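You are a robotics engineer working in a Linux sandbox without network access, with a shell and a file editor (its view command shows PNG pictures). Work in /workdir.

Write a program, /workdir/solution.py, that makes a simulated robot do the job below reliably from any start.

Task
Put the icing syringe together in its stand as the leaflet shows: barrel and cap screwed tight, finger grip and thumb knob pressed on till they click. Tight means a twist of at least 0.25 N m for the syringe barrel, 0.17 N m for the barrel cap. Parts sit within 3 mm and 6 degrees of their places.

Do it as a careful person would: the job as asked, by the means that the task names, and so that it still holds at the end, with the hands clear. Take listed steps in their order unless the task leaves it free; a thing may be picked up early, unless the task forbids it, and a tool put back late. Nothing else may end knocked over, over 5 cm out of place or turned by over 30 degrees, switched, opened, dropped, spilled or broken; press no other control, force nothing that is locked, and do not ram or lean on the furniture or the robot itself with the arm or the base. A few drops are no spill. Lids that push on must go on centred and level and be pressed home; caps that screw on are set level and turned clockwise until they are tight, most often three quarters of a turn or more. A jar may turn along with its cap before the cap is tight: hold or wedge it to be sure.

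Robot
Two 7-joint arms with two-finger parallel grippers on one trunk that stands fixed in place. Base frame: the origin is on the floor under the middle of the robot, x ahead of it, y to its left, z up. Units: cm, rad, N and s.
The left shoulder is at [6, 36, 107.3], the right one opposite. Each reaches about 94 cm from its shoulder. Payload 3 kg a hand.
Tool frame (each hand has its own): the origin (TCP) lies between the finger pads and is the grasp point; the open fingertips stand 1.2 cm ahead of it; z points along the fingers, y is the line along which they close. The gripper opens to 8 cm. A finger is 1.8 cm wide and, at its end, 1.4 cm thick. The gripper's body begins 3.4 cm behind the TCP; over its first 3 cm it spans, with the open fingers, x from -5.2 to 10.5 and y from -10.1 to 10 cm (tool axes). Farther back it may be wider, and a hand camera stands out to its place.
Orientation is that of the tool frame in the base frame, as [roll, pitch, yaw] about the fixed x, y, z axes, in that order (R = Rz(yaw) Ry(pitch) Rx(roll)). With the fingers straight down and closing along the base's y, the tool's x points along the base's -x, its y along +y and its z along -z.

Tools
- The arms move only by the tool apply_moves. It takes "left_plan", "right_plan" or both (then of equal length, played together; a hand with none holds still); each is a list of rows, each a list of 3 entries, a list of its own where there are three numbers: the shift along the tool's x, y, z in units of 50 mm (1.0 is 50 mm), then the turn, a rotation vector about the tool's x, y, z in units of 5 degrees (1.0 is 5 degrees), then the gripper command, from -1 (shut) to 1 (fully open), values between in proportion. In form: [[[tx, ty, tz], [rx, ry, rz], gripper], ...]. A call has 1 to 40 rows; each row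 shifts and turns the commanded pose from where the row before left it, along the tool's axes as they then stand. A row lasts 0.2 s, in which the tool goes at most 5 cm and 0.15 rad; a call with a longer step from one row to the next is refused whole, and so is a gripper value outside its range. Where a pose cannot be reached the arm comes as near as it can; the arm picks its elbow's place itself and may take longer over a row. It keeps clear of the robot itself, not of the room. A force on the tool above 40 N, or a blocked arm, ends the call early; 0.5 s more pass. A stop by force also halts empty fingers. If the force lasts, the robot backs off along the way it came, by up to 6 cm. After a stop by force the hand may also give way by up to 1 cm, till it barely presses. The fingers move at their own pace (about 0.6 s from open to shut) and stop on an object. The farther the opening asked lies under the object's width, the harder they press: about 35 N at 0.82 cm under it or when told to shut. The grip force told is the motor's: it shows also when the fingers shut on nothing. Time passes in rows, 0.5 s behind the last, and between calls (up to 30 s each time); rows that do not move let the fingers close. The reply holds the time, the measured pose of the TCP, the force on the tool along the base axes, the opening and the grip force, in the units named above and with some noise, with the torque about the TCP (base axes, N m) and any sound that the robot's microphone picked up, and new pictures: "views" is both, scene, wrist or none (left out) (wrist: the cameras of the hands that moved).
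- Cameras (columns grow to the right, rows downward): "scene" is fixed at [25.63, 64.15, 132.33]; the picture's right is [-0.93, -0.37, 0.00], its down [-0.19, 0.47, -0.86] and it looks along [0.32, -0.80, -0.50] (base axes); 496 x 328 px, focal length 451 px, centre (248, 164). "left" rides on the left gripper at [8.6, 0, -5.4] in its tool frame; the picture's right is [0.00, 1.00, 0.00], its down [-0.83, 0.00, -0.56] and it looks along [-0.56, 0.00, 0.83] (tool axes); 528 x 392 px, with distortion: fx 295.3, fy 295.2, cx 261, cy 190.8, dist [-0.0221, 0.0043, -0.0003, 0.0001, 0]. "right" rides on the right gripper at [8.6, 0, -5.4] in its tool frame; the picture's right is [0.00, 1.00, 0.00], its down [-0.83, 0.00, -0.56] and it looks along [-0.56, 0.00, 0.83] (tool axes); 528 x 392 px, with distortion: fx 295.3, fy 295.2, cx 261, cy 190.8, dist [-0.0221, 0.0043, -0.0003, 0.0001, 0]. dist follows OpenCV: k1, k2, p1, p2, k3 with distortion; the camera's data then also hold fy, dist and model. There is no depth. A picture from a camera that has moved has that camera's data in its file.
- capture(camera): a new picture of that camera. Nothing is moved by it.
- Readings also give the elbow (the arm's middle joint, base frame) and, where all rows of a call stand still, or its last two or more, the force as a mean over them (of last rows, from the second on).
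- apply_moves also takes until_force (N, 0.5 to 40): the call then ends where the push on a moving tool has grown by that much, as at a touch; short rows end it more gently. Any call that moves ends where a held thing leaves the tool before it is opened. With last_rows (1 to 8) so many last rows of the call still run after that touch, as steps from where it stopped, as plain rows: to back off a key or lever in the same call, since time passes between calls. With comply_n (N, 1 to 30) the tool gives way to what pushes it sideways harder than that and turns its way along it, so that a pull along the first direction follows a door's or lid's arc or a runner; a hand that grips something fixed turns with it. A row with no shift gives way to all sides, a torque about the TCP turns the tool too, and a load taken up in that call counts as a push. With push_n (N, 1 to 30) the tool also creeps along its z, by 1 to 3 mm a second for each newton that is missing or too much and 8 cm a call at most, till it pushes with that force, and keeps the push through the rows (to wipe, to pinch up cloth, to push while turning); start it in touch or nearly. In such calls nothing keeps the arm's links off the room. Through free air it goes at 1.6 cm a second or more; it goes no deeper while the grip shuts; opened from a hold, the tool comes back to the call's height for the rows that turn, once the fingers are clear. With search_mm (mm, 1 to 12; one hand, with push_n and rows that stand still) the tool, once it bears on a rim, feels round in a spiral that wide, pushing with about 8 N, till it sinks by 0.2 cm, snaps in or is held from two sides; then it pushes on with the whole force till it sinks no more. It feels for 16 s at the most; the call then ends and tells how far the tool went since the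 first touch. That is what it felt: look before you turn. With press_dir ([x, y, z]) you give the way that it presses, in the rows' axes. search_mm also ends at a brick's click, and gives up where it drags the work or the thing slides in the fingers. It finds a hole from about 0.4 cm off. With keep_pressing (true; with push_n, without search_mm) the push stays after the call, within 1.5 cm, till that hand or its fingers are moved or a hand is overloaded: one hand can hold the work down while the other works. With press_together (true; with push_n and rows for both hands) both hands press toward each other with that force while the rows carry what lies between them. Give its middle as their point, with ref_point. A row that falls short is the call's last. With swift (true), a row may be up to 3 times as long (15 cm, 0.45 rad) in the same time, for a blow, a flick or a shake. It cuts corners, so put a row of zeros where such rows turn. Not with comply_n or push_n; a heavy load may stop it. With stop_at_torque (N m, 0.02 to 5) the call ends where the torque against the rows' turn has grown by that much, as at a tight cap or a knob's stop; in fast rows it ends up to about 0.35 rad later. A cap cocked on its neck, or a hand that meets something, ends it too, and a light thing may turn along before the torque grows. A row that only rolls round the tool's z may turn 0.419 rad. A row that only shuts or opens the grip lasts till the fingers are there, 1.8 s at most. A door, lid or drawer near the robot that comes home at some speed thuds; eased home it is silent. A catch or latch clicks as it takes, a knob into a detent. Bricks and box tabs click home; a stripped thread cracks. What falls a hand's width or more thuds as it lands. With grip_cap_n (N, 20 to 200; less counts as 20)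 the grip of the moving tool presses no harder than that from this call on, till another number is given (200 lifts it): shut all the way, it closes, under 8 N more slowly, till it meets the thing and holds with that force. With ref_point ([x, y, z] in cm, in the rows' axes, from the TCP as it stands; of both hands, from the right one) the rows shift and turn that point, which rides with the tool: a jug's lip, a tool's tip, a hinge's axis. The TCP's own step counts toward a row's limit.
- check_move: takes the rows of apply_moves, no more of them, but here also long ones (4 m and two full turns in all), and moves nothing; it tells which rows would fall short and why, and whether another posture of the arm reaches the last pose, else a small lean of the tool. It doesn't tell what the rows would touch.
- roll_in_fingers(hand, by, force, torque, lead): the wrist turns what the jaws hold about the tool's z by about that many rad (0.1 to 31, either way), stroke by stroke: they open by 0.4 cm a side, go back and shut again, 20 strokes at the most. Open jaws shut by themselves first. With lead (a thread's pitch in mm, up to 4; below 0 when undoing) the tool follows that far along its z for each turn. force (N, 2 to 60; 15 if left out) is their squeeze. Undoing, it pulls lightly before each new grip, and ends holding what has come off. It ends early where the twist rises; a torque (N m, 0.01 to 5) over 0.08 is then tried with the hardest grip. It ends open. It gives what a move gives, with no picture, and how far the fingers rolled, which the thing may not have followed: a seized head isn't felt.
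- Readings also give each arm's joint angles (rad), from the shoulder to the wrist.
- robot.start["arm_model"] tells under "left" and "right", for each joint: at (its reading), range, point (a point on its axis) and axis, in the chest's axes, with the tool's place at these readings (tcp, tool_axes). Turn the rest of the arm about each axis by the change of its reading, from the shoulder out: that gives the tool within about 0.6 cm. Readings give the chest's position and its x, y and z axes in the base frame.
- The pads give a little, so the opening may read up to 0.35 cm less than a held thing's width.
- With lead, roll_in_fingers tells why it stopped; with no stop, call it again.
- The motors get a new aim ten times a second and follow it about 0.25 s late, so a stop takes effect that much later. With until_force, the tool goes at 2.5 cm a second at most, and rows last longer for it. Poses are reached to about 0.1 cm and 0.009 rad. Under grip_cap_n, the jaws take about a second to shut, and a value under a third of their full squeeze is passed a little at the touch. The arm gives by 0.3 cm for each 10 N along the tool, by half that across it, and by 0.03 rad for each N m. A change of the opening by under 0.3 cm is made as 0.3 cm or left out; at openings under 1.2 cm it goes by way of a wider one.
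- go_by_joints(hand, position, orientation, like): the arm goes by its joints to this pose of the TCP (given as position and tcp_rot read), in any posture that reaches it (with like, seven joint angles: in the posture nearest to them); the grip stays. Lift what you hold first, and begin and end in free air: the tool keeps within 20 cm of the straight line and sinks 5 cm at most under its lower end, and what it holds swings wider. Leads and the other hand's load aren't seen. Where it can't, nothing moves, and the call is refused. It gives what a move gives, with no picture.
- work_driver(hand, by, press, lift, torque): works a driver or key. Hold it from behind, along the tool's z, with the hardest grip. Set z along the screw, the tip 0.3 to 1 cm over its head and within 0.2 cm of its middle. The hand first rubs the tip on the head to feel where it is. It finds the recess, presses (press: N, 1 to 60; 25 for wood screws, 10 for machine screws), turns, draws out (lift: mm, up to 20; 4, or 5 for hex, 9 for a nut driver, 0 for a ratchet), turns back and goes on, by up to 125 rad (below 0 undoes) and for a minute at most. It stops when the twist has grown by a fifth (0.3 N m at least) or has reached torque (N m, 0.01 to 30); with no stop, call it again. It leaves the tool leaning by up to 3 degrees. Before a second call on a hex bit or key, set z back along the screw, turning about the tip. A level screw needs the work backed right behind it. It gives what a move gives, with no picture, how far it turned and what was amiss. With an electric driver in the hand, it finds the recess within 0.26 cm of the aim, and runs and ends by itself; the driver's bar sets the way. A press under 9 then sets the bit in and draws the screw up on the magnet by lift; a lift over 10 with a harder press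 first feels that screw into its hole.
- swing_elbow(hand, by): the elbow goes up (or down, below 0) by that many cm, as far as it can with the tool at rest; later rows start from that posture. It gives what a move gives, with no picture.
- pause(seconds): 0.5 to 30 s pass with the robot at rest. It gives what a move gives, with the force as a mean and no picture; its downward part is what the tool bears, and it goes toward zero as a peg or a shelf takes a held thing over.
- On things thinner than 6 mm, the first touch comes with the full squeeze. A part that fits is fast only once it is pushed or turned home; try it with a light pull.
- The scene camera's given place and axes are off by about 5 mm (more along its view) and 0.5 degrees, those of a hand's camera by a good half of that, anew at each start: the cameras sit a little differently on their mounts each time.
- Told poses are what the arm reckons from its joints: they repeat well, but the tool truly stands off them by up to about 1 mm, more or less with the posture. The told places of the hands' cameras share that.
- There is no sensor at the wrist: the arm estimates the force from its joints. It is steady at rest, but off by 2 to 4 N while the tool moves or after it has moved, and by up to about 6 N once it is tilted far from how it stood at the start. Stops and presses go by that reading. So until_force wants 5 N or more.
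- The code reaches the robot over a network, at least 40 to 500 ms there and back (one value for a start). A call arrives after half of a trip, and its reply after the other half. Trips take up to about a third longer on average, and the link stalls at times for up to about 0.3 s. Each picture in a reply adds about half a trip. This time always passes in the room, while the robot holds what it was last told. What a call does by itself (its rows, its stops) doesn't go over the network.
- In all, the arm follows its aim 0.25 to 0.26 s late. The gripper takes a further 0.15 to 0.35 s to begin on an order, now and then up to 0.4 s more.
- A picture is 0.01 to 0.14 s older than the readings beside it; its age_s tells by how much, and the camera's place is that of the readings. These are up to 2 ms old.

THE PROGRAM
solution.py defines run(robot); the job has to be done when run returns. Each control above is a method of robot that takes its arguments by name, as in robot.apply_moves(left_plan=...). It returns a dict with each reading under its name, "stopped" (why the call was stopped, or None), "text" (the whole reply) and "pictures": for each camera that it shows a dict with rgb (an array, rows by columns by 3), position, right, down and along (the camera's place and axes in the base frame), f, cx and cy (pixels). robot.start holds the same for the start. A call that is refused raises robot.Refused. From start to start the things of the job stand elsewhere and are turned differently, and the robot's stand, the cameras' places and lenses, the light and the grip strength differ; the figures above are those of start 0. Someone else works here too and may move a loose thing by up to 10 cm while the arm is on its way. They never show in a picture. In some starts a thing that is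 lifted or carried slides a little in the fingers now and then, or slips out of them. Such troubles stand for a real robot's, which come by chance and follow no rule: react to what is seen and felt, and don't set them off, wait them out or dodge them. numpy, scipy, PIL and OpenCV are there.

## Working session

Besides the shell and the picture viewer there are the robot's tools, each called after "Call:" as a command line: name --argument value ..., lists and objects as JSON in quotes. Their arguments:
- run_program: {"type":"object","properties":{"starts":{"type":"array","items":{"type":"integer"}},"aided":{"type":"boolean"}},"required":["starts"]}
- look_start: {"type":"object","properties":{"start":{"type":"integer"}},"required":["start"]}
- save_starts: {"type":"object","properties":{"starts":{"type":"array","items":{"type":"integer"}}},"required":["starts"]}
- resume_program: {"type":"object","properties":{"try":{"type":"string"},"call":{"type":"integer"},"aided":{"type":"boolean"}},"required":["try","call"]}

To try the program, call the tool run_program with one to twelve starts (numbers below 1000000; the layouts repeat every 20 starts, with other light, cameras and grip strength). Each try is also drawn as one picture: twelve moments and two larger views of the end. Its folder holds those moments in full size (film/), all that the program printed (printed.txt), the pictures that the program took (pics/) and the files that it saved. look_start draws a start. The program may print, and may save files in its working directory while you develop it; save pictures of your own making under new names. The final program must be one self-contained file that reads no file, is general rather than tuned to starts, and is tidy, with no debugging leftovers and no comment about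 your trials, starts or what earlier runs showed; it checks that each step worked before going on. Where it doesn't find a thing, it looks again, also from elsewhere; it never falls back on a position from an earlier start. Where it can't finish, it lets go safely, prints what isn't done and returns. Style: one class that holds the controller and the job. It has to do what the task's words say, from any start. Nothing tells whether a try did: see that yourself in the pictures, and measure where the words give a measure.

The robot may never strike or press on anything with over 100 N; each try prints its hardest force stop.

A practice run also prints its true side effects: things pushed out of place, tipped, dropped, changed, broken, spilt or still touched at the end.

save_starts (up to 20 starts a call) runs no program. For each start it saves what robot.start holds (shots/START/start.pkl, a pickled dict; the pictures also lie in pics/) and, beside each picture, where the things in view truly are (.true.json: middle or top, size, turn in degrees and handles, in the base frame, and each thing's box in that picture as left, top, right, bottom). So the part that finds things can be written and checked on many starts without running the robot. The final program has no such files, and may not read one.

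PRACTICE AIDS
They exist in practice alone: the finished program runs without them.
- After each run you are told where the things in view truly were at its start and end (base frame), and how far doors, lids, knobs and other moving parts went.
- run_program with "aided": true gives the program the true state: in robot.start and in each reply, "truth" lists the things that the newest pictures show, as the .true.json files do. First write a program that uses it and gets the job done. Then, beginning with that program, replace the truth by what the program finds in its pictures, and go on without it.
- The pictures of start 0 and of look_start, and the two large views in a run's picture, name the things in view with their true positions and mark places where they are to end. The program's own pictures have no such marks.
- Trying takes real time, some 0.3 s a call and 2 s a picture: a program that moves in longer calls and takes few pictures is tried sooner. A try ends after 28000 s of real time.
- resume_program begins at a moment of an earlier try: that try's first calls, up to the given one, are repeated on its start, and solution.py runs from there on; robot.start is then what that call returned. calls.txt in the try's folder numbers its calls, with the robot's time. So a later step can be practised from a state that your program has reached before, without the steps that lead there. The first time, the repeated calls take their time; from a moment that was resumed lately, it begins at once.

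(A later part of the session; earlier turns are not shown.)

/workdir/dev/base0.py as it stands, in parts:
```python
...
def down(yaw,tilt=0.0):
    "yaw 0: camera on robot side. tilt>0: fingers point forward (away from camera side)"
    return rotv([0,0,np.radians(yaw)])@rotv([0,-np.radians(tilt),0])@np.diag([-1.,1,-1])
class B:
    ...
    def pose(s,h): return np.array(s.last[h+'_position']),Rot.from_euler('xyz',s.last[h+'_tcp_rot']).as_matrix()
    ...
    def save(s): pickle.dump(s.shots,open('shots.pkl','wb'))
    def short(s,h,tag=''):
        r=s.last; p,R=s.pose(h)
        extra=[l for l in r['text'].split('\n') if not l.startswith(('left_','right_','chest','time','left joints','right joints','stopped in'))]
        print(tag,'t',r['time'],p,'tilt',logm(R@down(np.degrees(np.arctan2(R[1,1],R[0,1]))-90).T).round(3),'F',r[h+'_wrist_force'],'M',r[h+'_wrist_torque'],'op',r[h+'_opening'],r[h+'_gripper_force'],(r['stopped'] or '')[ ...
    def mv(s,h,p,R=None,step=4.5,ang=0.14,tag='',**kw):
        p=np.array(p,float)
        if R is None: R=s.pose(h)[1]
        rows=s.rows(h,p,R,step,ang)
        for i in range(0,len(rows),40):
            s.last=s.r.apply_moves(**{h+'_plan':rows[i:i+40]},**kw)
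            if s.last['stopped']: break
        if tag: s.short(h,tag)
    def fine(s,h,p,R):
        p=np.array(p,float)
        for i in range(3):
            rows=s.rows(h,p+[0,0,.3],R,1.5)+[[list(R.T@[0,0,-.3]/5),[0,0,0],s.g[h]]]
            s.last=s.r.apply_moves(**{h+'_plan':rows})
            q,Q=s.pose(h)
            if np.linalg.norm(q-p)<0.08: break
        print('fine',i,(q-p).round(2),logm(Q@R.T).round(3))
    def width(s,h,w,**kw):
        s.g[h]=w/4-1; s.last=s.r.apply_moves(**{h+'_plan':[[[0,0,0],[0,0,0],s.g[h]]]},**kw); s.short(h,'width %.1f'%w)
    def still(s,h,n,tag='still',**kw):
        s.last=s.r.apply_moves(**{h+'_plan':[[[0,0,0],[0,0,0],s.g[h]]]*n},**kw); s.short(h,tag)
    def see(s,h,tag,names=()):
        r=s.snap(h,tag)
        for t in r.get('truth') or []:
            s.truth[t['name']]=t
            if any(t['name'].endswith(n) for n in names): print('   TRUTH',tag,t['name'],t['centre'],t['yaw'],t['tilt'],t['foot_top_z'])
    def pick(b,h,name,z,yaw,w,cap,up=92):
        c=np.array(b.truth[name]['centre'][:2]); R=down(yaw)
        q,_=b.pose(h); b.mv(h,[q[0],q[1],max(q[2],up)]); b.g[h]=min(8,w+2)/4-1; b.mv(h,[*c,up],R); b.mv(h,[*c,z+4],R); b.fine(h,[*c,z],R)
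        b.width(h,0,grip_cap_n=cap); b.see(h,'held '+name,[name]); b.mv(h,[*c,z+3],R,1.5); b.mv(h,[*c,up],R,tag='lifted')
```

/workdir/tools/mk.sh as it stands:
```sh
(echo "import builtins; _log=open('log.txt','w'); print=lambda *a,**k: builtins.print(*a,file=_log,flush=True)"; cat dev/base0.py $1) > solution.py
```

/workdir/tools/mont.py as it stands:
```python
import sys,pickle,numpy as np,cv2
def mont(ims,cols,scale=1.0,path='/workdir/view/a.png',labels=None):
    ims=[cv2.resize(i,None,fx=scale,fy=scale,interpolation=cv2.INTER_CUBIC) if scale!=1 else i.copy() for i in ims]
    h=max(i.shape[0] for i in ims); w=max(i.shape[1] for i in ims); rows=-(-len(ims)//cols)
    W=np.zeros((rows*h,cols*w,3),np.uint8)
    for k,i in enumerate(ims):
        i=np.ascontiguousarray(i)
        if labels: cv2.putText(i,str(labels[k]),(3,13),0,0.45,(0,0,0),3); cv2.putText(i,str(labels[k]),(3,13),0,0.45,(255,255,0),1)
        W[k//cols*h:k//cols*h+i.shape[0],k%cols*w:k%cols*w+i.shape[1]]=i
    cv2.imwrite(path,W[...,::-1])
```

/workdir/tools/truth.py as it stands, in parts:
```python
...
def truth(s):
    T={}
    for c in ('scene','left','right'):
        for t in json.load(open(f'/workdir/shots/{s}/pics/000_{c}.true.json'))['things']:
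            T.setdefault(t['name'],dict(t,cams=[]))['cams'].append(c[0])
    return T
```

Call:
run_program --starts '[32,52]' --aided true

```text
start 32: the program ran to its end; ended at 175 s after 94 calls; force stops 0; side effects: sy barrel is still touched; picture: runs/013_start32/film.png
truly, at the start (base frame, cm): syringe stand middle [55.6, 8.4, 77.2], turned -79.0 degrees; nozzle ring middle [43.7, 13.3, 75.1], turned -156.0 degrees; star nozzle middle [51.1, -4.7, 76.8], turned 145.0 degrees; silicone seal middle [57.4, 28.0, 78.4], turned -100.0 degrees; syringe plunger middle [56.1, -13.9, 80.7], turned -165.0 degrees; syringe barrel middle [42.6, -11.7, 76.0], turned -103.0 degrees; barrel cap middle [44.5, 4.3, 75.4], turned 88.0 degrees; finger grip middle [41.9, 28.6, 75.3], turned -5.0 degrees; thumb knob middle [38.1, 22.1, 74.9], turned -54.0 degrees; nozzle holder middle [56.7, 24.4, 76.2], turned -100.0 degrees; roller cage middle [49.5, 48.4, 74.9], turned -72.0 degrees; syringe leaflet middle [71.6, 3.2, 88.3], turned -91.0 degrees; bronze bush middle [42.0, 57.5, 74.9], turned -90.0 degrees; turntable leaflet middle [71.9, 62.5, 88.3], turned -90.0 degrees
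truly, at the end (base frame, cm): syringe stand middle [55.6, 8.4, 77.2], turned -79.0 degrees; nozzle ring middle [55.6, 8.4, 80.7], turned -139.0 degrees; star nozzle middle [55.6, 8.4, 79.9], turned 162.0 degrees; silicone seal middle [55.7, 8.4, 81.2], turned -166.0 degrees; syringe plunger middle [56.1, -13.9, 80.7], turned -165.0 degrees; syringe barrel middle [55.6, 8.4, 86.5], turned -60.0 degrees; barrel cap middle [44.5, 4.3, 75.4], turned 88.0 degrees; finger grip middle [41.9, 28.6, 75.3], turned -5.0 degrees; thumb knob middle [38.1, 22.1, 74.9], turned -54.0 degrees; syringe leaflet middle [71.6, 3.2, 88.3], turned -91.0 degrees; nozzle holder middle [56.7, 24.4, 76.2], turned -100.0 degrees; roller cage middle [49.5, 48.4, 74.9], turned -72.0 degrees

start 52: the program ran to its end; ended at 122 s after 89 calls; force stops 0; side effects: sy barrel is still touched; picture: runs/013_start52/film.png
truly, at the start (base frame, cm): syringe stand middle [55.6, 8.4, 77.2], turned -79.0 degrees; nozzle ring middle [43.7, 13.3, 75.1], turned -156.0 degrees; star nozzle middle [51.1, -4.7, 76.8], turned 145.0 degrees; silicone seal middle [57.3, 28.0, 78.4], turned -100.0 degrees; syringe plunger middle [56.1, -13.9, 80.7], turned -165.0 degrees; syringe barrel middle [42.6, -11.6, 76.0], turned -103.0 degrees; barrel cap middle [44.5, 4.3, 75.4], turned 88.0 degrees; finger grip middle [41.9, 28.7, 75.3], turned -5.0 degrees; thumb knob middle [38.1, 22.1, 74.9], turned -54.0 degrees; nozzle holder middle [56.7, 24.4, 76.2], turned -100.0 degrees; roller cage middle [49.5, 48.4, 74.9], turned -72.0 degrees; syringe leaflet middle [71.6, 3.3, 88.3], turned -91.0 degrees; turntable leaflet middle [71.8, 62.5, 88.3], turned -90.0 degrees
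truly, at the end (base frame, cm): syringe stand middle [55.6, 8.4, 77.2], turned -79.0 degrees; nozzle ring middle [55.6, 8.4, 80.7], turned -137.0 degrees; star nozzle middle [55.6, 8.4, 79.9], turned -166.0 degrees; silicone seal middle [55.7, 8.4, 81.3], turned -133.0 degrees; syringe barrel middle [55.6, 8.4, 86.6], turned 38.0 degrees; barrel cap middle [44.5, 4.3, 75.4], turned 88.0 degrees; finger grip middle [41.9, 28.7, 75.3], turned -5.0 degrees; thumb knob middle [38.1, 22.1, 74.9], turned -54.0 degrees; syringe leaflet middle [71.6, 3.3, 88.3], turned -91.0 degrees; nozzle holder middle [56.7, 24.4, 76.2], turned -100.0 degrees; roller cage middle [49.5, 48.4, 74.9], turned -72.0 degrees; turntable foot middle [51.5, 70.0, 77.1], turned -90.0 degrees
```

```bash
cd /workdir; for d in runs/013*; do echo $d; grep -v -e fine -e 'TRUTH held' -e 'turned silicone' $d/log.txt | cut -c1-200 | sed -e 's/tilt \[[^]]*\]//' ; done
```

```text
runs/013_start32
width 0.0 t 13.1 [43.7  13.25 76.4 ]  F [0.2, 0.7, -1.4] M [-0.17, 0.01, -0.16] op 4.96 30.7  []
lifted t 17.1 [43.71 13.32 92.06]  F [-0.2, 0.0, -0.5] M [-0.14, 0.15, -0.04] op 4.96 30.6  []
down t 23.9 [55.63  8.4  82.02]  F [-1.2, -0.4, 0.1] M [-0.29, -0.09, -0.21] op 4.96 30.4 stopped in row 7 (right hand): the force on the tool changed by as much as was aske
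width 6.5 t 25.6 [55.64  8.4  82.02]  F [-0.9, -0.6, -0.2] M [-0.27, -0.06, -0.21] op 6.45 0.1  []
   TRUTH ring done syringe stand [55.6, 8.4, 77.2] -79.0 0 [74.0, 80.5]
   TRUTH ring done nozzle ring [55.6, 8.4, 80.7] -139.0 0 [79.6, 81.7]
width 0.0 t 38.3 [51.15 -4.68 79.94]  F [-0.5, 0.2, 0.6] M [0.07, 0.0, -0.06] op 1.99 23.0  []
lifted t 42.2 [51.08 -4.72 95.01]  F [0.5, 0.3, -1.6] M [-0.13, 0.23, -0.07] op 1.99 22.3  []
down t 51.5 [55.62  8.44 82.96]  F [-0.1, 0.3, 0.3] M [-0.1, 0.2, -0.15] op 1.99 22.5 stopped in row 13 (right hand): the force on the tool changed by as much as was asked; 
width 4.0 t 53.2 [55.61  8.44 82.96]  F [0.1, 0.7, 0.4] M [-0.15, 0.24, -0.17] op 3.99 0.1  []
   TRUTH nozzle done star nozzle [55.6, 8.4, 79.8] -136.0 0 [77.0, 82.7]
width 0.0 t 68.2 [57.41 28.02 79.37]  F [-0.7, -0.2, -0.6] M [0.19, -0.16, 0.02] op 3.77 21.9  []
lifted t 72.3 [57.43 27.95 92.  ]  F [1.2, -1.1, -1.6] M [0.18, 0.2, -0.16] op 3.79 22.3  []
down t 80.9 [55.73  8.37 82.99]  F [-0.7, 0.5, 0.8] M [0.02, -0.03, 0.04] op 3.79 22.4 stopped in row 10 (left hand): the force on the tool changed by as much as was asked; 
width 5.0 t 82.5 [55.62  8.38 83.  ]  F [-0.8, 0.7, 1.9] M [0.02, 0.13, 0.07] op 4.98 0.0  []
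   TRUTH seal done star nozzle [55.6, 8.4, 79.8] -137.0 0 [77.0, 82.7]
   TRUTH seal done silicone seal [55.6, 8.4, 82.0] -101.0 0 [81.7, 82.3]
above t 95.3 [ 41.92 -14.56  93.98]  F [0.1, -0.2, 4.0] M [-0.35, 0.22, -0.01] op 6.38 0.1  []
at t 98.7 [ 41.97 -14.49  75.92]  F [-0.9, -0.7, 4.3] M [-0.35, 0.23, -0.09] op 6.38 0.1  []
width 0.0 t 100.7 [ 41.97 -14.57  75.98]  F [-1.2, -0.6, 4.0] M [-0.29, 0.21, -0.1] op 4.0 29.8  []
[0.414, -0.244, -0.026, 2.632, 1.145, 0.794, -2.054]
   TRUTH over table syringe barrel [44.0, -12.1, 80.0] -90.0 0 [75.0, 85.0]
down t 120.8 [ 43.97 -12.01  82.06]  F [-1.0, -0.7, 3.5] M [-0.2, 0.17, -0.22] op 4.0 29.3 stopped in row 5 (right hand): the force on the tool changed by as much as was ask
width 6.5 t 122.4 [ 43.97 -12.    82.05]  F [-1.1, -0.7, 3.9] M [-0.2, 0.16, -0.22] op 6.5 0.0  []
   TRUTH stood syringe barrel [43.9, -12.1, 79.0] -90.0 0 [74.0, 84.0]
width 0.0 t 140.2 [ 43.87 -12.15  82.99]  F [-0.1, 0.1, 0.0] M [-0.08, 0.38, -0.09] op 4.0 38.2  []
lifted t 144.6 [ 43.94 -12.1   99.97]  F [0.2, -0.1, -2.1] M [-0.27, 0.23, 0.0] op 4.0 38.3  []
   TRUTH over syringe barrel [55.5, 8.4, 88.2] 90.0 0 [83.2, 93.2]
touch t 156.6 [55.62  8.39 91.24]  F [-0.3, 1.0, 1.5] M [-0.4, -0.02, -0.08] op 4.0 38.0 stopped in row 6 (right hand): the force on the tool changed by as much as was asked; the com
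push t 160.0 [55.7   8.46 90.6 ]  F [-3.3, -7.2, 27.9] M [-0.52, 0.24, -0.11] op 4.0 37.5  []
   TRUTH pushed syringe stand [55.6, 8.4, 77.2] -79.0 0 [74.0, 80.5]
   TRUTH pushed silicone seal [55.7, 8.4, 81.3] -101.0 0 [81.0, 81.6]
   TRUTH pushed syringe barrel [55.6, 8.4, 86.6] 90.0 0 [81.6, 91.6]
turn t 162.8 [55.67  8.38 90.57]  F [1.0, -3.6, 13.2] M [-0.24, 0.64, -0.04] op 4.0 38.1  []
   yaw -29.8
   TRUTH turned syringe stand [55.6, 8.4, 77.2] -79.0 0 [74.0, 80.5]
   TRUTH turned syringe barrel [55.6, 8.4, 86.6] 60.0 0 [81.6, 91.6]
turn t 165.8 [55.64  8.36 90.54]  F [-0.6, -3.1, 14.1] M [-0.07, 0.31, -0.16] op 4.0 37.6  []
   yaw -59.6
   TRUTH turned syringe stand [55.6, 8.4, 77.2] -79.0 0 [74.0, 80.5]
   TRUTH turned syringe barrel [55.6, 8.4, 86.6] 30.0 0 [81.6, 91.6]
turn t 168.4 [55.62  8.36 90.52]  F [-1.9, -3.9, 15.8] M [-0.42, 0.24, -0.02] op 4.0 37.9  []
   yaw -89.7
   TRUTH turned syringe stand [55.6, 8.4, 77.2] -79.0 0 [74.0, 80.5]
   TRUTH turned syringe barrel [55.6, 8.4, 86.6] 0.0 0 [81.6, 91.6]
turn t 170.9 [55.63  8.4  90.49]  F [-4.1, -4.6, 14.5] M [-0.51, 0.28, -0.04] op 4.0 38.2  []
   yaw -119.7
   TRUTH turned syringe stand [55.6, 8.4, 77.2] -79.0 0 [74.0, 80.5]
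   TRUTH turned syringe barrel [55.7, 8.4, 86.5] -30.0 0 [81.5, 91.6]
turn t 174.4 [55.59  8.42 90.47]  F [-1.2, -0.9, 1.1] M [-0.21, 0.02, 0.18] op 4.0 38.6 stopped in row 4 (right hand): the torque grew by the amount asked; the commanded pos
   yaw -149.7
   TRUTH turned syringe stand [55.6, 8.4, 77.2] -79.0 0 [74.0, 80.5]
   TRUTH turned syringe barrel [55.6, 8.4, 86.5] -60.0 0 [81.5, 91.6]
runs/013_start52
width 0.0 t 8.8 [43.63 13.25 76.41]  F [-0.2, -0.9, -0.2] M [0.18, 0.06, 0.04] op 4.95 30.8  []
lifted t 11.0 [43.65 13.19 91.99]  F [-0.1, -0.4, -2.2] M [0.38, 0.19, -0.11] op 4.95 31.0  []
down t 17.3 [55.6   8.41 82.  ]  F [1.2, -1.9, 0.1] M [0.39, 0.07, -0.13] op 4.95 31.1 stopped in row 7 (right hand): the force on the tool changed by as much as was asked; 
width 6.5 t 18.2 [55.71  8.41 81.99]  F [1.4, -1.8, 0.6] M [0.49, -0.07, -0.08] op 6.45 0.0  []
   TRUTH ring done syringe stand [55.6, 8.4, 77.2] -79.0 0 [74.0, 80.5]
   TRUTH ring done nozzle ring [55.6, 8.4, 80.7] -139.0 0 [79.6, 81.7]
width 0.0 t 26.7 [51.11 -4.74 79.94]  F [0.2, -2.4, 0.0] M [0.47, -0.08, -0.25] op 1.98 24.0  []
lifted t 29.1 [51.13 -4.75 94.96]  F [0.3, -0.7, -1.0] M [0.04, 0.07, -0.09] op 1.98 23.9  []
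down t 37.0 [55.58  8.39 82.94]  F [0.9, -1.6, 1.7] M [0.26, 0.11, -0.03] op 1.98 24.1 stopped in row 13 (right hand): the force on the tool changed by as much as was asked;
width 4.0 t 38.2 [55.58  8.39 82.93]  F [0.7, -1.9, 1.4] M [0.27, 0.11, -0.04] op 3.99 0.1  []
   TRUTH nozzle done star nozzle [55.6, 8.4, 79.8] -136.0 0 [77.0, 82.7]
width 0.0 t 49.0 [57.27 28.01 79.39]  F [-0.1, 0.1, 0.6] M [0.01, 0.11, -0.12] op 3.81 17.9  []
lifted t 51.5 [57.28 27.89 91.99]  F [-0.3, 1.0, -0.3] M [-0.17, 0.09, 0.1] op 3.81 17.8  []
down t 58.0 [55.59  8.37 83.21]  F [-1.4, 0.0, 2.3] M [0.27, 0.06, 0.07] op 3.78 17.2 stopped in row 10 (left hand): the force on the tool changed by as much as was asked; t
width 5.0 t 59.3 [55.6   8.37 83.2 ]  F [-1.0, -0.2, 0.8] M [0.26, 0.17, 0.12] op 4.98 0.0  []
   TRUTH seal done star nozzle [55.5, 8.4, 79.8] -137.0 0 [77.0, 82.7]
   TRUTH seal done silicone seal [55.6, 8.4, 82.4] -103.0 22 [81.3, 83.4]
above t 69.0 [ 41.94 -14.56  94.03]  F [-1.2, -2.4, 1.1] M [0.34, 0.04, -0.16] op 6.39 0.0  []
at t 71.5 [ 41.94 -14.51  75.99]  F [-0.9, -0.6, 1.9] M [-0.09, 0.03, -0.07] op 6.39 0.1  []
width 0.0 t 73.2 [ 41.94 -14.52  75.98]  F [-0.8, -0.6, 0.9] M [0.21, 0.15, 0.0] op 3.99 30.9  []
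[0.562, -0.251, -0.169, 2.639, 1.121, 0.763, -2.035]
   TRUTH over table syringe barrel [44.0, -12.1, 80.0] -90.0 0 [75.0, 85.0]
down t 88.2 [ 44.01 -12.    81.95]  F [-1.6, -1.8, 0.2] M [0.28, -0.03, -0.2] op 3.99 31.2 stopped in row 6 (right hand): the force on the tool changed by as much as was ask
width 6.5 t 89.4 [ 44.   -12.    81.95]  F [-2.0, -1.3, 0.0] M [0.27, -0.02, -0.21] op 6.48 0.0  []
   TRUTH stood syringe barrel [44.0, -12.0, 79.0] -90.0 0 [74.0, 84.0]
width 0.0 t 103.3 [ 43.96 -11.95  82.98]  F [0.0, -2.5, -0.4] M [0.52, -0.08, -0.03] op 3.99 31.3  []
lifted t 105.9 [ 44.13 -12.04 100.03]  F [0.1, -1.9, -1.1] M [0.34, 0.06, -0.15] op 3.99 30.8  []
   TRUTH over syringe barrel [55.5, 8.4, 88.3] 90.0 0 [83.2, 93.3]
touch t 115.0 [55.55  8.41 91.86]  F [-1.2, -1.1, -0.1] M [0.28, -0.04, -0.07] op 3.99 31.1 stopped in row 4 (right hand): the force on the tool changed by as much as was asked
push t 118.0 [55.62  8.57 90.41]  F [-3.3, -4.6, 25.6] M [-0.04, 0.03, -0.12] op 3.99 30.4  []
   TRUTH pushed syringe stand [55.6, 8.4, 77.2] -79.0 0 [74.0, 80.5]
   TRUTH pushed silicone seal [55.7, 8.4, 81.4] -104.0 1 [81.0, 81.7]
   TRUTH pushed syringe barrel [55.5, 8.5, 86.7] 90.0 1 [81.6, 91.7]
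turn t 119.8 [55.72  8.43 90.37]  F [-1.0, -5.9, 15.0] M [-0.05, 0.09, -0.15] op 3.99 31.1  []
   yaw -29.8
   TRUTH turned syringe stand [55.6, 8.4, 77.2] -79.0 0 [74.0, 80.5]
   TRUTH turned syringe barrel [55.6, 8.5, 86.6] 59.0 0 [81.6, 91.6]
turn t 121.6 [55.69  8.39 90.36]  F [-0.3, -2.6, -0.7] M [0.29, -0.05, -0.21] op 3.99 30.7 stopped in row 4 (right hand): the torque grew by the amount asked; the commanded 
   yaw -51.1
   TRUTH turned syringe stand [55.6, 8.4, 77.2] -79.0 0 [74.0, 80.5]
   TRUTH turned syringe barrel [55.6, 8.4, 86.6] 38.0 0 [81.6, 91.6]
```

```bash
cd /workdir; cat > dev/x6.py <<'E'
def run(robot):
    b=B(robot); h='right'; b.g[h]=-1
    for i in range(5):
        b.last=robot.roll_in_fingers(hand=h,by=6.28,force=40,torque=0.35,lead=3); b.short(h,'roll'); print('   yaw',np.degrees(b.last[h+'_tcp_rot'][2]).round(1)); b.see(h,'turned',['barrel','stand','seal','ring','nozzle'])
    print(b.last['text'])
    b.save()
E
sh tools/mk.sh dev/x6.py
```

```text
(no output)
```

Call:
resume_program --try "013_start32" --call 94 --aided true

```text
start 32: the program ran to its end; ended at 281 s after 10 calls; force stops 0; side effects: none; picture: runs/014_start32/film.png
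truly, at the start (base frame, cm): syringe stand middle [55.6, 8.4, 77.2], turned -79.0 degrees; nozzle ring middle [43.7, 13.3, 75.1], turned -156.0 degrees; star nozzle middle [51.1, -4.7, 76.8], turned 145.0 degrees; silicone seal middle [57.4, 28.0, 78.4], turned -100.0 degrees; syringe plunger middle [56.1, -13.9, 80.7], turned -165.0 degrees; syringe barrel middle [42.6, -11.7, 76.0], turned -103.0 degrees; barrel cap middle [44.5, 4.3, 75.4], turned 88.0 degrees; finger grip middle [41.9, 28.6, 75.3], turned -5.0 degrees; thumb knob middle [38.1, 22.1, 74.9], turned -54.0 degrees; nozzle holder middle [56.7, 24.4, 76.2], turned -100.0 degrees; roller cage middle [49.5, 48.4, 74.9], turned -72.0 degrees; syringe leaflet middle [71.6, 3.2, 88.3], turned -91.0 degrees; bronze bush middle [42.0, 57.5, 74.9], turned -90.0 degrees; turntable leaflet middle [71.9, 62.5, 88.3], turned -90.0 degrees
truly, at the end (base frame, cm): syringe stand middle [55.4, 8.3, 77.2], turned -122.0 degrees; nozzle ring middle [55.4, 8.3, 80.7], turned 179.0 degrees; star nozzle middle [55.4, 8.3, 79.8], turned 113.0 degrees; silicone seal middle [55.4, 8.3, 80.6], turned 145.0 degrees; syringe plunger middle [56.1, -13.9, 80.7], turned -165.0 degrees; syringe barrel middle [55.4, 8.3, 85.9], turned -140.0 degrees; barrel cap middle [44.5, 4.3, 75.4], turned 88.0 degrees; finger grip middle [41.9, 28.6, 75.3], turned -5.0 degrees; thumb knob middle [38.1, 22.1, 74.9], turned -54.0 degrees; syringe leaflet middle [71.6, 3.2, 88.3], turned -91.0 degrees; nozzle holder middle [56.7, 24.4, 76.2], turned -100.0 degrees; roller cage middle [49.5, 48.4, 74.9], turned -72.0 degrees
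```

```bash
cd /workdir; for d in runs/014*; do echo $d; cat $d/log.txt | cut -c1-600 | sed -e 's/tilt \[[^]]*\]//' ; done
```

```text
runs/014_start32
roll t 205.1 [55.6   8.44 90.29]  F [-0.9, -0.5, 0.6] M [-0.22, -0.01, -0.23] op 6.1 0.1  ['fingers rolled: 6.283', 'strokes: 4']
   yaw -149.6
   TRUTH turned syringe stand [55.6, 8.4, 77.2] -79.0 0 [74.0, 80.5]
   TRUTH turned nozzle ring [55.6, 8.4, 80.7] -141.0 0 [79.6, 81.7]
   TRUTH turned star nozzle [55.6, 8.3, 79.8] 154.0 0 [77.0, 82.7]
   TRUTH turned silicone seal [55.7, 8.3, 80.6] -174.0 0 [80.3, 80.9]
   TRUTH turned syringe barrel [55.6, 8.4, 86.2] -59.0 0 [81.2, 91.2]
roll t 236.0 [55.55  8.4  90.06]  F [-1.5, 0.6, 0.8] M [-0.1, -0.07, -0.11] op 6.1 0.0  ['fingers rolled: 6.283', 'strokes: 4']
   yaw -149.2
   TRUTH turned syringe stand [55.6, 8.4, 77.2] -79.0 0 [74.0, 80.5]
   TRUTH turned nozzle ring [55.6, 8.4, 80.7] -141.0 0 [79.6, 81.7]
   TRUTH turned star nozzle [55.6, 8.3, 79.8] 154.0 0 [77.0, 82.7]
   TRUTH turned silicone seal [55.7, 8.3, 80.6] -174.0 0 [80.3, 80.9]
   TRUTH turned syringe barrel [55.6, 8.4, 85.9] -58.0 0 [80.9, 90.9]
roll t 251.6 [55.45  8.48 90.03]  F [0.4, 1.5, -0.6] M [-0.3, 0.33, 0.04] op 6.1 0.0 the twist at the wrist rose to the torque asked for ['fingers rolled: 0.733', 'strokes: 2', 'stopped: the twist at the wrist rose to the torque asked for']
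   yaw -136.8
   TRUTH turned syringe stand [55.5, 8.3, 77.2] -91.0 0 [74.0, 80.5]
   TRUTH turned nozzle ring [55.5, 8.3, 80.7] -149.0 0 [79.6, 81.7]
   TRUTH turned star nozzle [55.5, 8.3, 79.8] 145.0 0 [77.0, 82.7]
   TRUTH turned silicone seal [55.6, 8.3, 80.6] 177.0 0 [80.3, 80.9]
   TRUTH turned syringe barrel [55.5, 8.3, 85.9] -107.0 0 [80.9, 90.9]
roll t 265.6 [55.47  8.48 90.03]  F [0.3, -1.0, 0.8] M [0.0, 0.31, -0.09] op 6.1 0.0 the twist at the wrist rose to the torque asked for ['fingers rolled: 0.14', 'strokes: 2', 'stopped: the twist at the wrist rose to the torque asked for']
   yaw -152.3
   TRUTH turned syringe stand [55.4, 8.3, 77.2] -108.0 0 [74.0, 80.5]
   TRUTH turned nozzle ring [55.4, 8.3, 80.7] -166.0 0 [79.6, 81.7]
   TRUTH turned star nozzle [55.4, 8.3, 79.8] 129.0 0 [77.0, 82.7]
   TRUTH turned silicone seal [55.4, 8.2, 80.6] 161.0 0 [80.3, 80.9]
   TRUTH turned syringe barrel [55.4, 8.3, 85.9] -124.0 0 [80.9, 90.9]
roll t 280.1 [55.5   8.41 90.02]  F [0.3, 0.1, 0.5] M [-0.04, 0.38, -0.03] op 6.09 0.1 the twist at the wrist rose to the torque asked for ['fingers rolled: 0.157', 'strokes: 2', 'stopped: the twist at the wrist rose to the torque asked for']
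   yaw -167.2
   TRUTH turned syringe stand [55.4, 8.3, 77.2] -122.0 0 [74.0, 80.5]
   TRUTH turned nozzle ring [55.4, 8.3, 80.7] 179.0 0 [79.6, 81.7]
   TRUTH turned star nozzle [55.4, 8.3, 79.8] 113.0 0 [77.0, 82.7]
   TRUTH turned silicone seal [55.4, 8.3, 80.6] 145.0 0 [80.3, 80.9]
   TRUTH turned syringe barrel [55.4, 8.3, 85.9] -140.0 0 [80.9, 90.9]
time: 280.1
left_position: [35.99, 43.97, 107.99]
left_tcp_rot: [-3.14, 0.0, -3.14]
left_wrist_force: [-1.2, -0.3, 0.4]
left_mean force: [-1.24, -0.29, 0.45]
left_wrist_torque: [0.13, -0.13, 0.05]
left_opening: 4.98
left_gripper_force: 0.0
left_joint angles: [-0.016, -0.801, -0.22, 2.737, -0.166, 1.201, -0.108]
left_elbow: [-11.11, 37.51, 135.12]
right_position: [55.5, 8.41, 90.02]
right_tcp_rot: [-3.128, 0.004, -2.918]
right_wrist_force: [0.3, 0.1, 0.5]
right_mean force: [0.35, 0.1, 0.42]
right_wrist_torque: [-0.04, 0.38, -0.03]
right_opening: 6.09
right_gripper_force: 0.1
right_joint angles: [0.585, 0.555, 0.168, 1.744, -0.136, 0.857, 0.593]
right_elbow: [24.91, -21.8, 129.89]
chest position: [0.0, -0.01, 107.29]
chest axes: [[1.0, 0.0, 0.0], [0.0, 1.0, 0.0], [0.0, 0.0, 1.0]]
fingers rolled: 0.157
strokes: 2
stopped: the twist at the wrist rose to the torque asked for
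```

```bash
cd /workdir; tail -12 runs/014_start32/calls.txt; cat > dev/x6.py <<'E'
def run(robot):
    b=B(robot); h='right'
    b.last=robot.pause(seconds=0.5); b.g[h]=0.5
    p,R=b.pose(h); b.mv(h,p,down(150)); b.short(h,'back')
    for i in range(5):
        b.last=robot.apply_moves(right_plan=[[[0,0,0],[0,0,0.6],0.5]]); print('free',b.last[h+'_wrist_torque'])
    b.width(h,0,grip_cap_n=200)
    b.still(h,8,'push',push_n=20,keep_pressing=True)
    for i in range(36):
        b.last=robot.apply_moves(right_plan=[[[0,0,0],[0,0,0.6],-1]],push_n=20,keep_pressing=True)
        T={t['name']:t for t in robot.capture(camera='scene')['truth']}
        print(i,np.degrees(b.last[h+'_tcp_rot'][2]).round(1),b.last[h+'_position'],b.last[h+'_wrist_force'],b.last[h+'_wrist_torque'],[T[n]['yaw'] for n in('syringe barrel','nozzle ring','syringe stand') if n in T],[l for l in b.last['text'].split('\n') if 'sound' in l or 'heard' in l])
E
sh tools/mk.sh dev/x6.py
```

```text
93 174.4 s apply_moves
94 174.9 s capture
95 205.1 s roll_in_fingers
96 205.8 s capture
97 236.0 s roll_in_fingers
98 236.6 s capture
99 251.6 s roll_in_fingers
100 252.1 s capture
101 265.6 s roll_in_fingers
102 266.2 s capture
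103 280.1 s roll_in_fingers
104 280.7 s capture
```

Call:
resume_program --try "014_start32" --call 98 --aided true

```text
start 32: the program ran to its end; ended at 327 s after 81 calls; force stops 0; side effects: sy barrel is still touched; picture: runs/015_start32/film.png
truly, at the start (base frame, cm): syringe stand middle [55.6, 8.4, 77.2], turned -79.0 degrees; nozzle ring middle [43.7, 13.3, 75.1], turned -156.0 degrees; star nozzle middle [51.1, -4.7, 76.8], turned 145.0 degrees; silicone seal middle [57.4, 28.0, 78.4], turned -100.0 degrees; syringe plunger middle [56.1, -13.9, 80.7], turned -165.0 degrees; syringe barrel middle [42.6, -11.7, 76.0], turned -103.0 degrees; barrel cap middle [44.5, 4.3, 75.4], turned 88.0 degrees; finger grip middle [41.9, 28.6, 75.3], turned -5.0 degrees; thumb knob middle [38.1, 22.1, 74.9], turned -54.0 degrees; nozzle holder middle [56.7, 24.4, 76.2], turned -100.0 degrees; roller cage middle [49.5, 48.4, 74.9], turned -72.0 degrees; syringe leaflet middle [71.6, 3.2, 88.3], turned -91.0 degrees; bronze bush middle [42.0, 57.5, 74.9], turned -90.0 degrees; turntable leaflet middle [71.9, 62.5, 88.3], turned -90.0 degrees
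truly, at the end (base frame, cm): syringe stand middle [55.5, 8.1, 77.2], turned -87.0 degrees; nozzle ring middle [55.5, 8.1, 80.7], turned -149.0 degrees; star nozzle middle [55.5, 8.1, 79.9], turned 142.0 degrees; silicone seal middle [55.5, 8.1, 80.7], turned 170.0 degrees; syringe plunger middle [56.1, -13.9, 80.7], turned -165.0 degrees; syringe barrel middle [55.3, 8.0, 86.0], turned -117.0 degrees; barrel cap middle [44.5, 4.3, 75.4], turned 88.0 degrees; finger grip middle [41.9, 28.6, 75.3], turned -5.0 degrees; thumb knob middle [38.1, 22.1, 74.9], turned -54.0 degrees; syringe leaflet middle [71.6, 3.2, 88.3], turned -91.0 degrees; nozzle holder middle [56.7, 24.4, 76.2], turned -100.0 degrees; bronze bush middle [42.0, 57.5, 74.9], turned -90.0 degrees; roller cage middle [49.5, 48.4, 74.9], turned -72.0 degrees; turntable foot middle [51.5, 70.0, 77.1], turned -90.0 degrees
```

```bash
cd /workdir; for d in runs/015*; do echo $d; cat $d/log.txt | cut -c1-300 | sed -e 's/tilt \[[^]]*\]//' ; done
```

```text
runs/015_start32
back t 242.5 [55.51  8.4  90.05]  F [0.0, 0.1, -1.2] M [-0.18, 0.05, 0.16] op 6.1 0.1  []
free [-0.28, 0.13, 0.14]
free [-0.25, 0.16, 0.1]
free [-0.03, 0.24, 0.02]
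free [-0.16, 0.22, -0.08]
free [-0.09, 0.17, -0.13]
width 0.0 t 250.2 [55.56  8.38 89.99]  F [0.1, 0.2, -0.6] M [-0.1, 0.19, -0.12] op 3.89 38.4  []
push t 252.8 [55.59  8.42 89.98]  F [-1.7, -4.6, 18.7] M [-0.31, 0.55, -0.1] op 3.89 38.2  []
0 -48.0 [55.6, 8.43, 89.98] [-1.8, -5.6, 20.9] [-0.3, 0.49, -0.05] [-61.0, -141.0, -79.0] []
1 -51.0 [55.6, 8.43, 89.98] [-2.9, -5.4, 18.8] [-0.2, 0.3, -0.14] [-64.0, -141.0, -79.0] []
2 -53.9 [55.61, 8.42, 90.01] [-2.5, -6.0, 21.4] [-0.19, 0.4, -0.07] [-67.0, -141.0, -79.0] []
3 -57.0 [55.61, 8.42, 90.01] [-2.7, -4.2, 18.1] [-0.37, 0.33, -0.06] [-70.0, -140.0, -79.0] []
4 -59.9 [55.61, 8.43, 90.01] [-3.0, -5.5, 19.5] [-0.28, 0.37, 0.01] [-73.0, -140.0, -79.0] []
5 -63.1 [55.62, 8.43, 90.0] [-3.2, -5.7, 20.4] [-0.15, 0.47, 0.01] [-77.0, -140.0, -79.0] []
6 -66.2 [55.62, 8.44, 90.0] [-2.7, -5.3, 19.1] [-0.32, 0.55, 0.02] [-80.0, -140.0, -79.0] []
7 -69.1 [55.64, 8.51, 89.98] [-2.4, -4.9, 19.8] [-0.18, 0.56, 0.02] [-83.0, -140.0, -79.0] []
8 -71.9 [55.65, 8.47, 89.97] [-3.6, -3.3, 18.7] [-0.1, 0.42, 0.06] [-86.0, -140.0, -79.0] []
9 -75.0 [55.65, 8.5, 89.97] [-3.4, -4.2, 20.7] [-0.3, 0.53, 0.06] [-89.0, -140.0, -79.0] []
10 -77.8 [55.65, 8.52, 89.97] [-2.0, -5.2, 19.7] [-0.29, 0.44, 0.09] [-92.0, -140.0, -79.0] []
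11 -80.8 [55.63, 8.49, 89.96] [-3.9, -4.2, 22.1] [-0.11, 0.4, 0.24] [-95.0, -141.0, -79.0] []
12 -83.3 [55.62, 8.42, 89.99] [-2.1, -4.1, 21.1] [-0.21, 0.45, 0.27] [-97.0, -141.0, -79.0] []
13 -85.9 [55.63, 8.44, 89.99] [-3.5, -5.8, 20.5] [-0.15, 0.35, 0.56] [-100.0, -142.0, -79.0] []
14 -88.4 [55.62, 8.46, 89.99] [-1.8, -3.0, 17.6] [-0.06, 0.34, 0.84] [-102.0, -142.0, -79.0] []
15 -91.4 [55.6, 8.53, 89.98] [-1.1, -2.5, 20.3] [-0.35, 0.23, 0.86] [-104.0, -143.0, -80.0] []
16 -94.5 [55.59, 8.57, 89.95] [-2.4, -2.4, 18.5] [-0.29, 0.29, 0.92] [-105.0, -143.0, -81.0] []
17 -97.4 [55.61, 8.63, 89.96] [-1.5, -0.3, 20.8] [-0.26, 0.28, 0.78] [-106.0, -143.0, -81.0] []
18 -100.5 [55.63, 8.72, 89.94] [-0.9, 0.5, 20.4] [-0.38, 0.25, 0.79] [-107.0, -143.0, -81.0] []
19 -103.3 [55.65, 8.74, 89.92] [-0.1, 1.5, 19.2] [-0.23, 0.29, 0.83] [-107.0, -143.0, -81.0] []
20 -106.6 [55.7, 8.77, 89.93] [-0.5, 1.4, 18.8] [-0.17, 0.28, 0.73] [-108.0, -144.0, -81.0] []
21 -109.3 [55.69, 8.72, 89.89] [2.5, 2.9, 20.5] [-0.21, 0.41, 0.82] [-108.0, -144.0, -81.0] []
22 -112.9 [55.75, 8.78, 89.88] [2.7, 3.8, 18.4] [-0.23, 0.25, 0.4] [-108.0, -144.0, -81.0] []
23 -116.0 [55.75, 8.78, 89.83] [2.4, 4.4, 20.0] [-0.29, 0.35, 0.3] [-108.0, -143.0, -81.0] []
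24 -119.5 [55.78, 8.78, 89.81] [1.7, 4.4, 19.1] [-0.12, 0.28, 0.29] [-108.0, -143.0, -81.0] []
25 -121.8 [55.76, 8.77, 89.79] [1.6, 3.8, 19.7] [-0.25, 0.39, 0.64] [-109.0, -144.0, -81.0] []
26 -124.4 [55.76, 8.74, 89.77] [1.1, 2.1, 21.3] [-0.38, 0.39, 0.84] [-109.0, -144.0, -81.0] []
27 -127.7 [55.78, 8.7, 89.77] [2.9, 2.9, 18.3] [-0.41, 0.25, 0.91] [-112.0, -146.0, -83.0] []
28 -130.3 [55.81, 8.67, 89.74] [3.3, 1.8, 19.6] [-0.31, 0.32, 0.87] [-113.0, -147.0, -84.0] []
29 -133.4 [55.86, 8.63, 89.67] [3.4, 2.0, 18.9] [-0.41, 0.23, 0.87] [-114.0, -148.0, -85.0] []
30 -136.8 [55.9, 8.62, 89.66] [6.4, 1.6, 19.9] [-0.68, 0.16, 0.71] [-115.0, -148.0, -86.0] []
31 -139.8 [55.95, 8.6, 89.64] [5.1, 1.8, 19.0] [-0.56, 0.29, 0.72] [-116.0, -149.0, -86.0] []
32 -142.7 [56.0, 8.59, 89.64] [6.3, 1.4, 18.7] [-0.38, 0.19, 0.76] [-116.0, -149.0, -86.0] []
33 -145.7 [56.04, 8.58, 89.62] [8.6, 1.7, 21.8] [-0.58, 0.1, 0.72] [-117.0, -149.0, -87.0] []
34 -149.4 [56.09, 8.53, 89.62] [7.9, -0.2, 17.8] [-0.46, 0.06, 0.43] [-117.0, -149.0, -87.0] []
35 -152.6 [56.11, 8.5, 89.57] [6.9, 0.2, 19.6] [-0.4, 0.02, 0.46] [-117.0, -149.0, -87.0] []
```

```bash
cd /workdir; cat > dev/x6.py <<'E'
def run(robot):
    b=B(robot); h='right'
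    b.last=robot.pause(seconds=0.5); b.width(h,6.5); p,R=b.pose(h); b.mv(h,p+[0,0,12],R); b.mv(h,[50,-5,102],down(0)); b.see(h,'start',['barrel','stand','seal'])
    S=np.array(b.truth['syringe barrel']['centre'][:2])
    b.pick(h,'syringe plunger',85.7,0,1,25,104.5); R=down(0)
    b.mv(h,[*S,104.5],R); b.fine(h,[*S,103.6],R); b.see(h,'over',['plunger'])
    for z in (102.4,102,101,99,97,95,93,92.5):
        b.mv(h,[*S,z],R,0.4,until_force=12,tag='down'); 
        if b.last['stopped']: break
    b.see(h,'in',['plunger'])
    b.still(h,15,'push',push_n=15); b.see(h,'in',['plunger'])
    b.width(h,4); p,R=b.pose(h); b.mv(h,p+[0,0,6],R); b.see(h,'released',['plunger']); b.see('scene','released')
    b.save()
E
sh tools/mk.sh dev/x6.py
```

```text
(no output)
```

Call:
resume_program --try "015_start32" --call 135 --aided true

```text
start 32: the program ran to its end; ended at 333 s after 31 calls; force stops 0; side effects: none; picture: runs/016_start32/film.png
truly, at the start (base frame, cm): syringe stand middle [55.6, 8.4, 77.2], turned -79.0 degrees; nozzle ring middle [43.7, 13.3, 75.1], turned -156.0 degrees; star nozzle middle [51.1, -4.7, 76.8], turned 145.0 degrees; silicone seal middle [57.4, 28.0, 78.4], turned -100.0 degrees; syringe plunger middle [56.1, -13.9, 80.7], turned -165.0 degrees; syringe barrel middle [42.6, -11.7, 76.0], turned -103.0 degrees; barrel cap middle [44.5, 4.3, 75.4], turned 88.0 degrees; finger grip middle [41.9, 28.6, 75.3], turned -5.0 degrees; thumb knob middle [38.1, 22.1, 74.9], turned -54.0 degrees; nozzle holder middle [56.7, 24.4, 76.2], turned -100.0 degrees; roller cage middle [49.5, 48.4, 74.9], turned -72.0 degrees; syringe leaflet middle [71.6, 3.2, 88.3], turned -91.0 degrees; bronze bush middle [42.0, 57.5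, 74.9], turned -90.0 degrees; turntable leaflet middle [71.9, 62.5, 88.3], turned -90.0 degrees
truly, at the end (base frame, cm): syringe stand middle [55.6, 8.4, 77.2], turned -79.0 degrees; nozzle ring middle [55.6, 8.4, 80.7], turned -139.0 degrees; star nozzle middle [55.6, 8.4, 79.8], turned 154.0 degrees; silicone seal middle [55.7, 8.3, 80.6], turned -175.0 degrees; syringe plunger middle [55.6, 8.4, 89.4], turned -165.0 degrees; syringe barrel middle [55.6, 8.4, 85.9], turned -98.0 degrees; barrel cap middle [44.5, 4.3, 75.4], turned 88.0 degrees; finger grip middle [41.9, 28.6, 75.3], turned -5.0 degrees; thumb knob middle [38.1, 22.1, 74.9], turned -54.0 degrees; syringe leaflet middle [71.6, 3.2, 88.3], turned -91.0 degrees; nozzle holder middle [56.7, 24.4, 76.2], turned -100.0 degrees; bronze bush middle [42.0, 57.5, 74.9], turned -90.0 degrees; roller cage middle [49.5, 48.4, 74.9], turned -72.0 degrees; turntable foot middle [51.5, 70.0, 77.1], turned -90.0 degrees
```

```bash
cd /workdir; for d in runs/016*; do echo $d; cat $d/log.txt | cut -c1-300 | sed -e 's/tilt \[[^]]*\]//' ; tail -1 $d/calls.txt; done; cat > tools/shots.py <<'E'
import sys,pickle; sys.path[:0]=['/workdir/tools']
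from mont import mont
S=pickle.load(open(sys.argv[1]+'/shots.pkl','rb'))
if len(sys.argv)>2: S=[S[int(i)] for i in sys.argv[2:]]
mont([s['pic']['rgb'][::-1,::-1] if s['cam']!='scene' else s['pic']['rgb'] for s in S],3,1.0,labels=[s['tag'] for s in S])
E
python tools/shots.py runs/016_start32
```

```text
runs/016_start32
width 6.5 t 284.6 [55.5   8.42 88.92]  F [0.5, 1.4, 0.6] M [-0.22, 0.32, -0.04] op 6.48 0.1  []
   TRUTH start syringe stand [55.6, 8.4, 77.2] -79.0 0 [74.0, 80.5]
   TRUTH start silicone seal [55.7, 8.3, 80.6] -176.0 0 [80.3, 80.9]
   TRUTH start syringe barrel [55.6, 8.4, 85.9] -100.0 0 [80.9, 90.9]
fine 0 [ 0.07 -0.02 -0.02] [-0.     0.001 -0.006]
width 0.0 t 299.4 [ 56.17 -13.93  85.7 ]  F [0.9, 0.5, 0.6] M [-0.16, 0.18, 0.01] op 0.97 23.9  []
   TRUTH held syringe plunger syringe plunger [56.0, -14.0, 80.8] -165.0 0 [74.0, 87.5]
lifted t 303.7 [ 56.15 -13.94 104.53]  F [0.7, 0.4, -0.3] M [-0.21, 0.31, -0.08] op 0.97 24.1  []
fine 1 [-0.02 -0.02 -0.02] [ 0.002 -0.    -0.001]
   TRUTH over syringe plunger [55.5, 8.4, 98.7] -165.0 0 [91.9, 105.4]
down t 311.1 [ 55.58   8.45 102.39]  F [0.9, 1.2, 0.8] M [-0.28, 0.15, -0.01] op 0.97 24.6  []
down t 312.3 [ 55.61   8.44 101.99]  F [0.3, 0.5, 2.3] M [-0.27, 0.14, 0.06] op 0.97 24.3  []
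down t 313.9 [ 55.63   8.37 101.03]  F [0.7, 1.1, 1.0] M [-0.24, 0.22, -0.08] op 0.97 24.1  []
down t 316.1 [55.6   8.4  98.99]  F [0.7, -0.1, 0.4] M [-0.23, 0.1, -0.12] op 0.97 23.7  []
down t 318.1 [55.56  8.37 96.98]  F [-0.2, 0.6, 1.3] M [-0.32, 0.12, -0.07] op 0.97 23.8  []
down t 320.1 [55.61  8.39 94.95]  F [-0.3, 0.8, 1.4] M [-0.36, 0.23, -0.18] op 0.97 24.5  []
down t 322.2 [55.64  8.39 94.36]  F [0.8, -0.2, 0.2] M [-0.21, 0.38, -0.2] op 0.97 24.0 stopped in row 5 (right hand): the force on the tool changed by as much as was asked; the commanded  []
   TRUTH in syringe plunger [55.5, 8.4, 89.4] -165.0 0 [82.7, 96.2]
push t 327.1 [55.69  8.44 94.35]  F [-0.4, -1.3, 14.6] M [-0.28, 0.43, -0.18] op 0.97 24.2  []
   TRUTH in syringe plunger [55.6, 8.4, 89.4] -165.0 0 [82.7, 96.2]
width 4.0 t 330.0 [55.68  8.44 94.34]  F [1.0, -0.1, -0.7] M [-0.16, 0.42, -0.12] op 3.96 0.0  []
   TRUTH released syringe plunger [55.6, 8.4, 89.4] -165.0 0 [82.7, 96.2]
166 332.8 s capture
```

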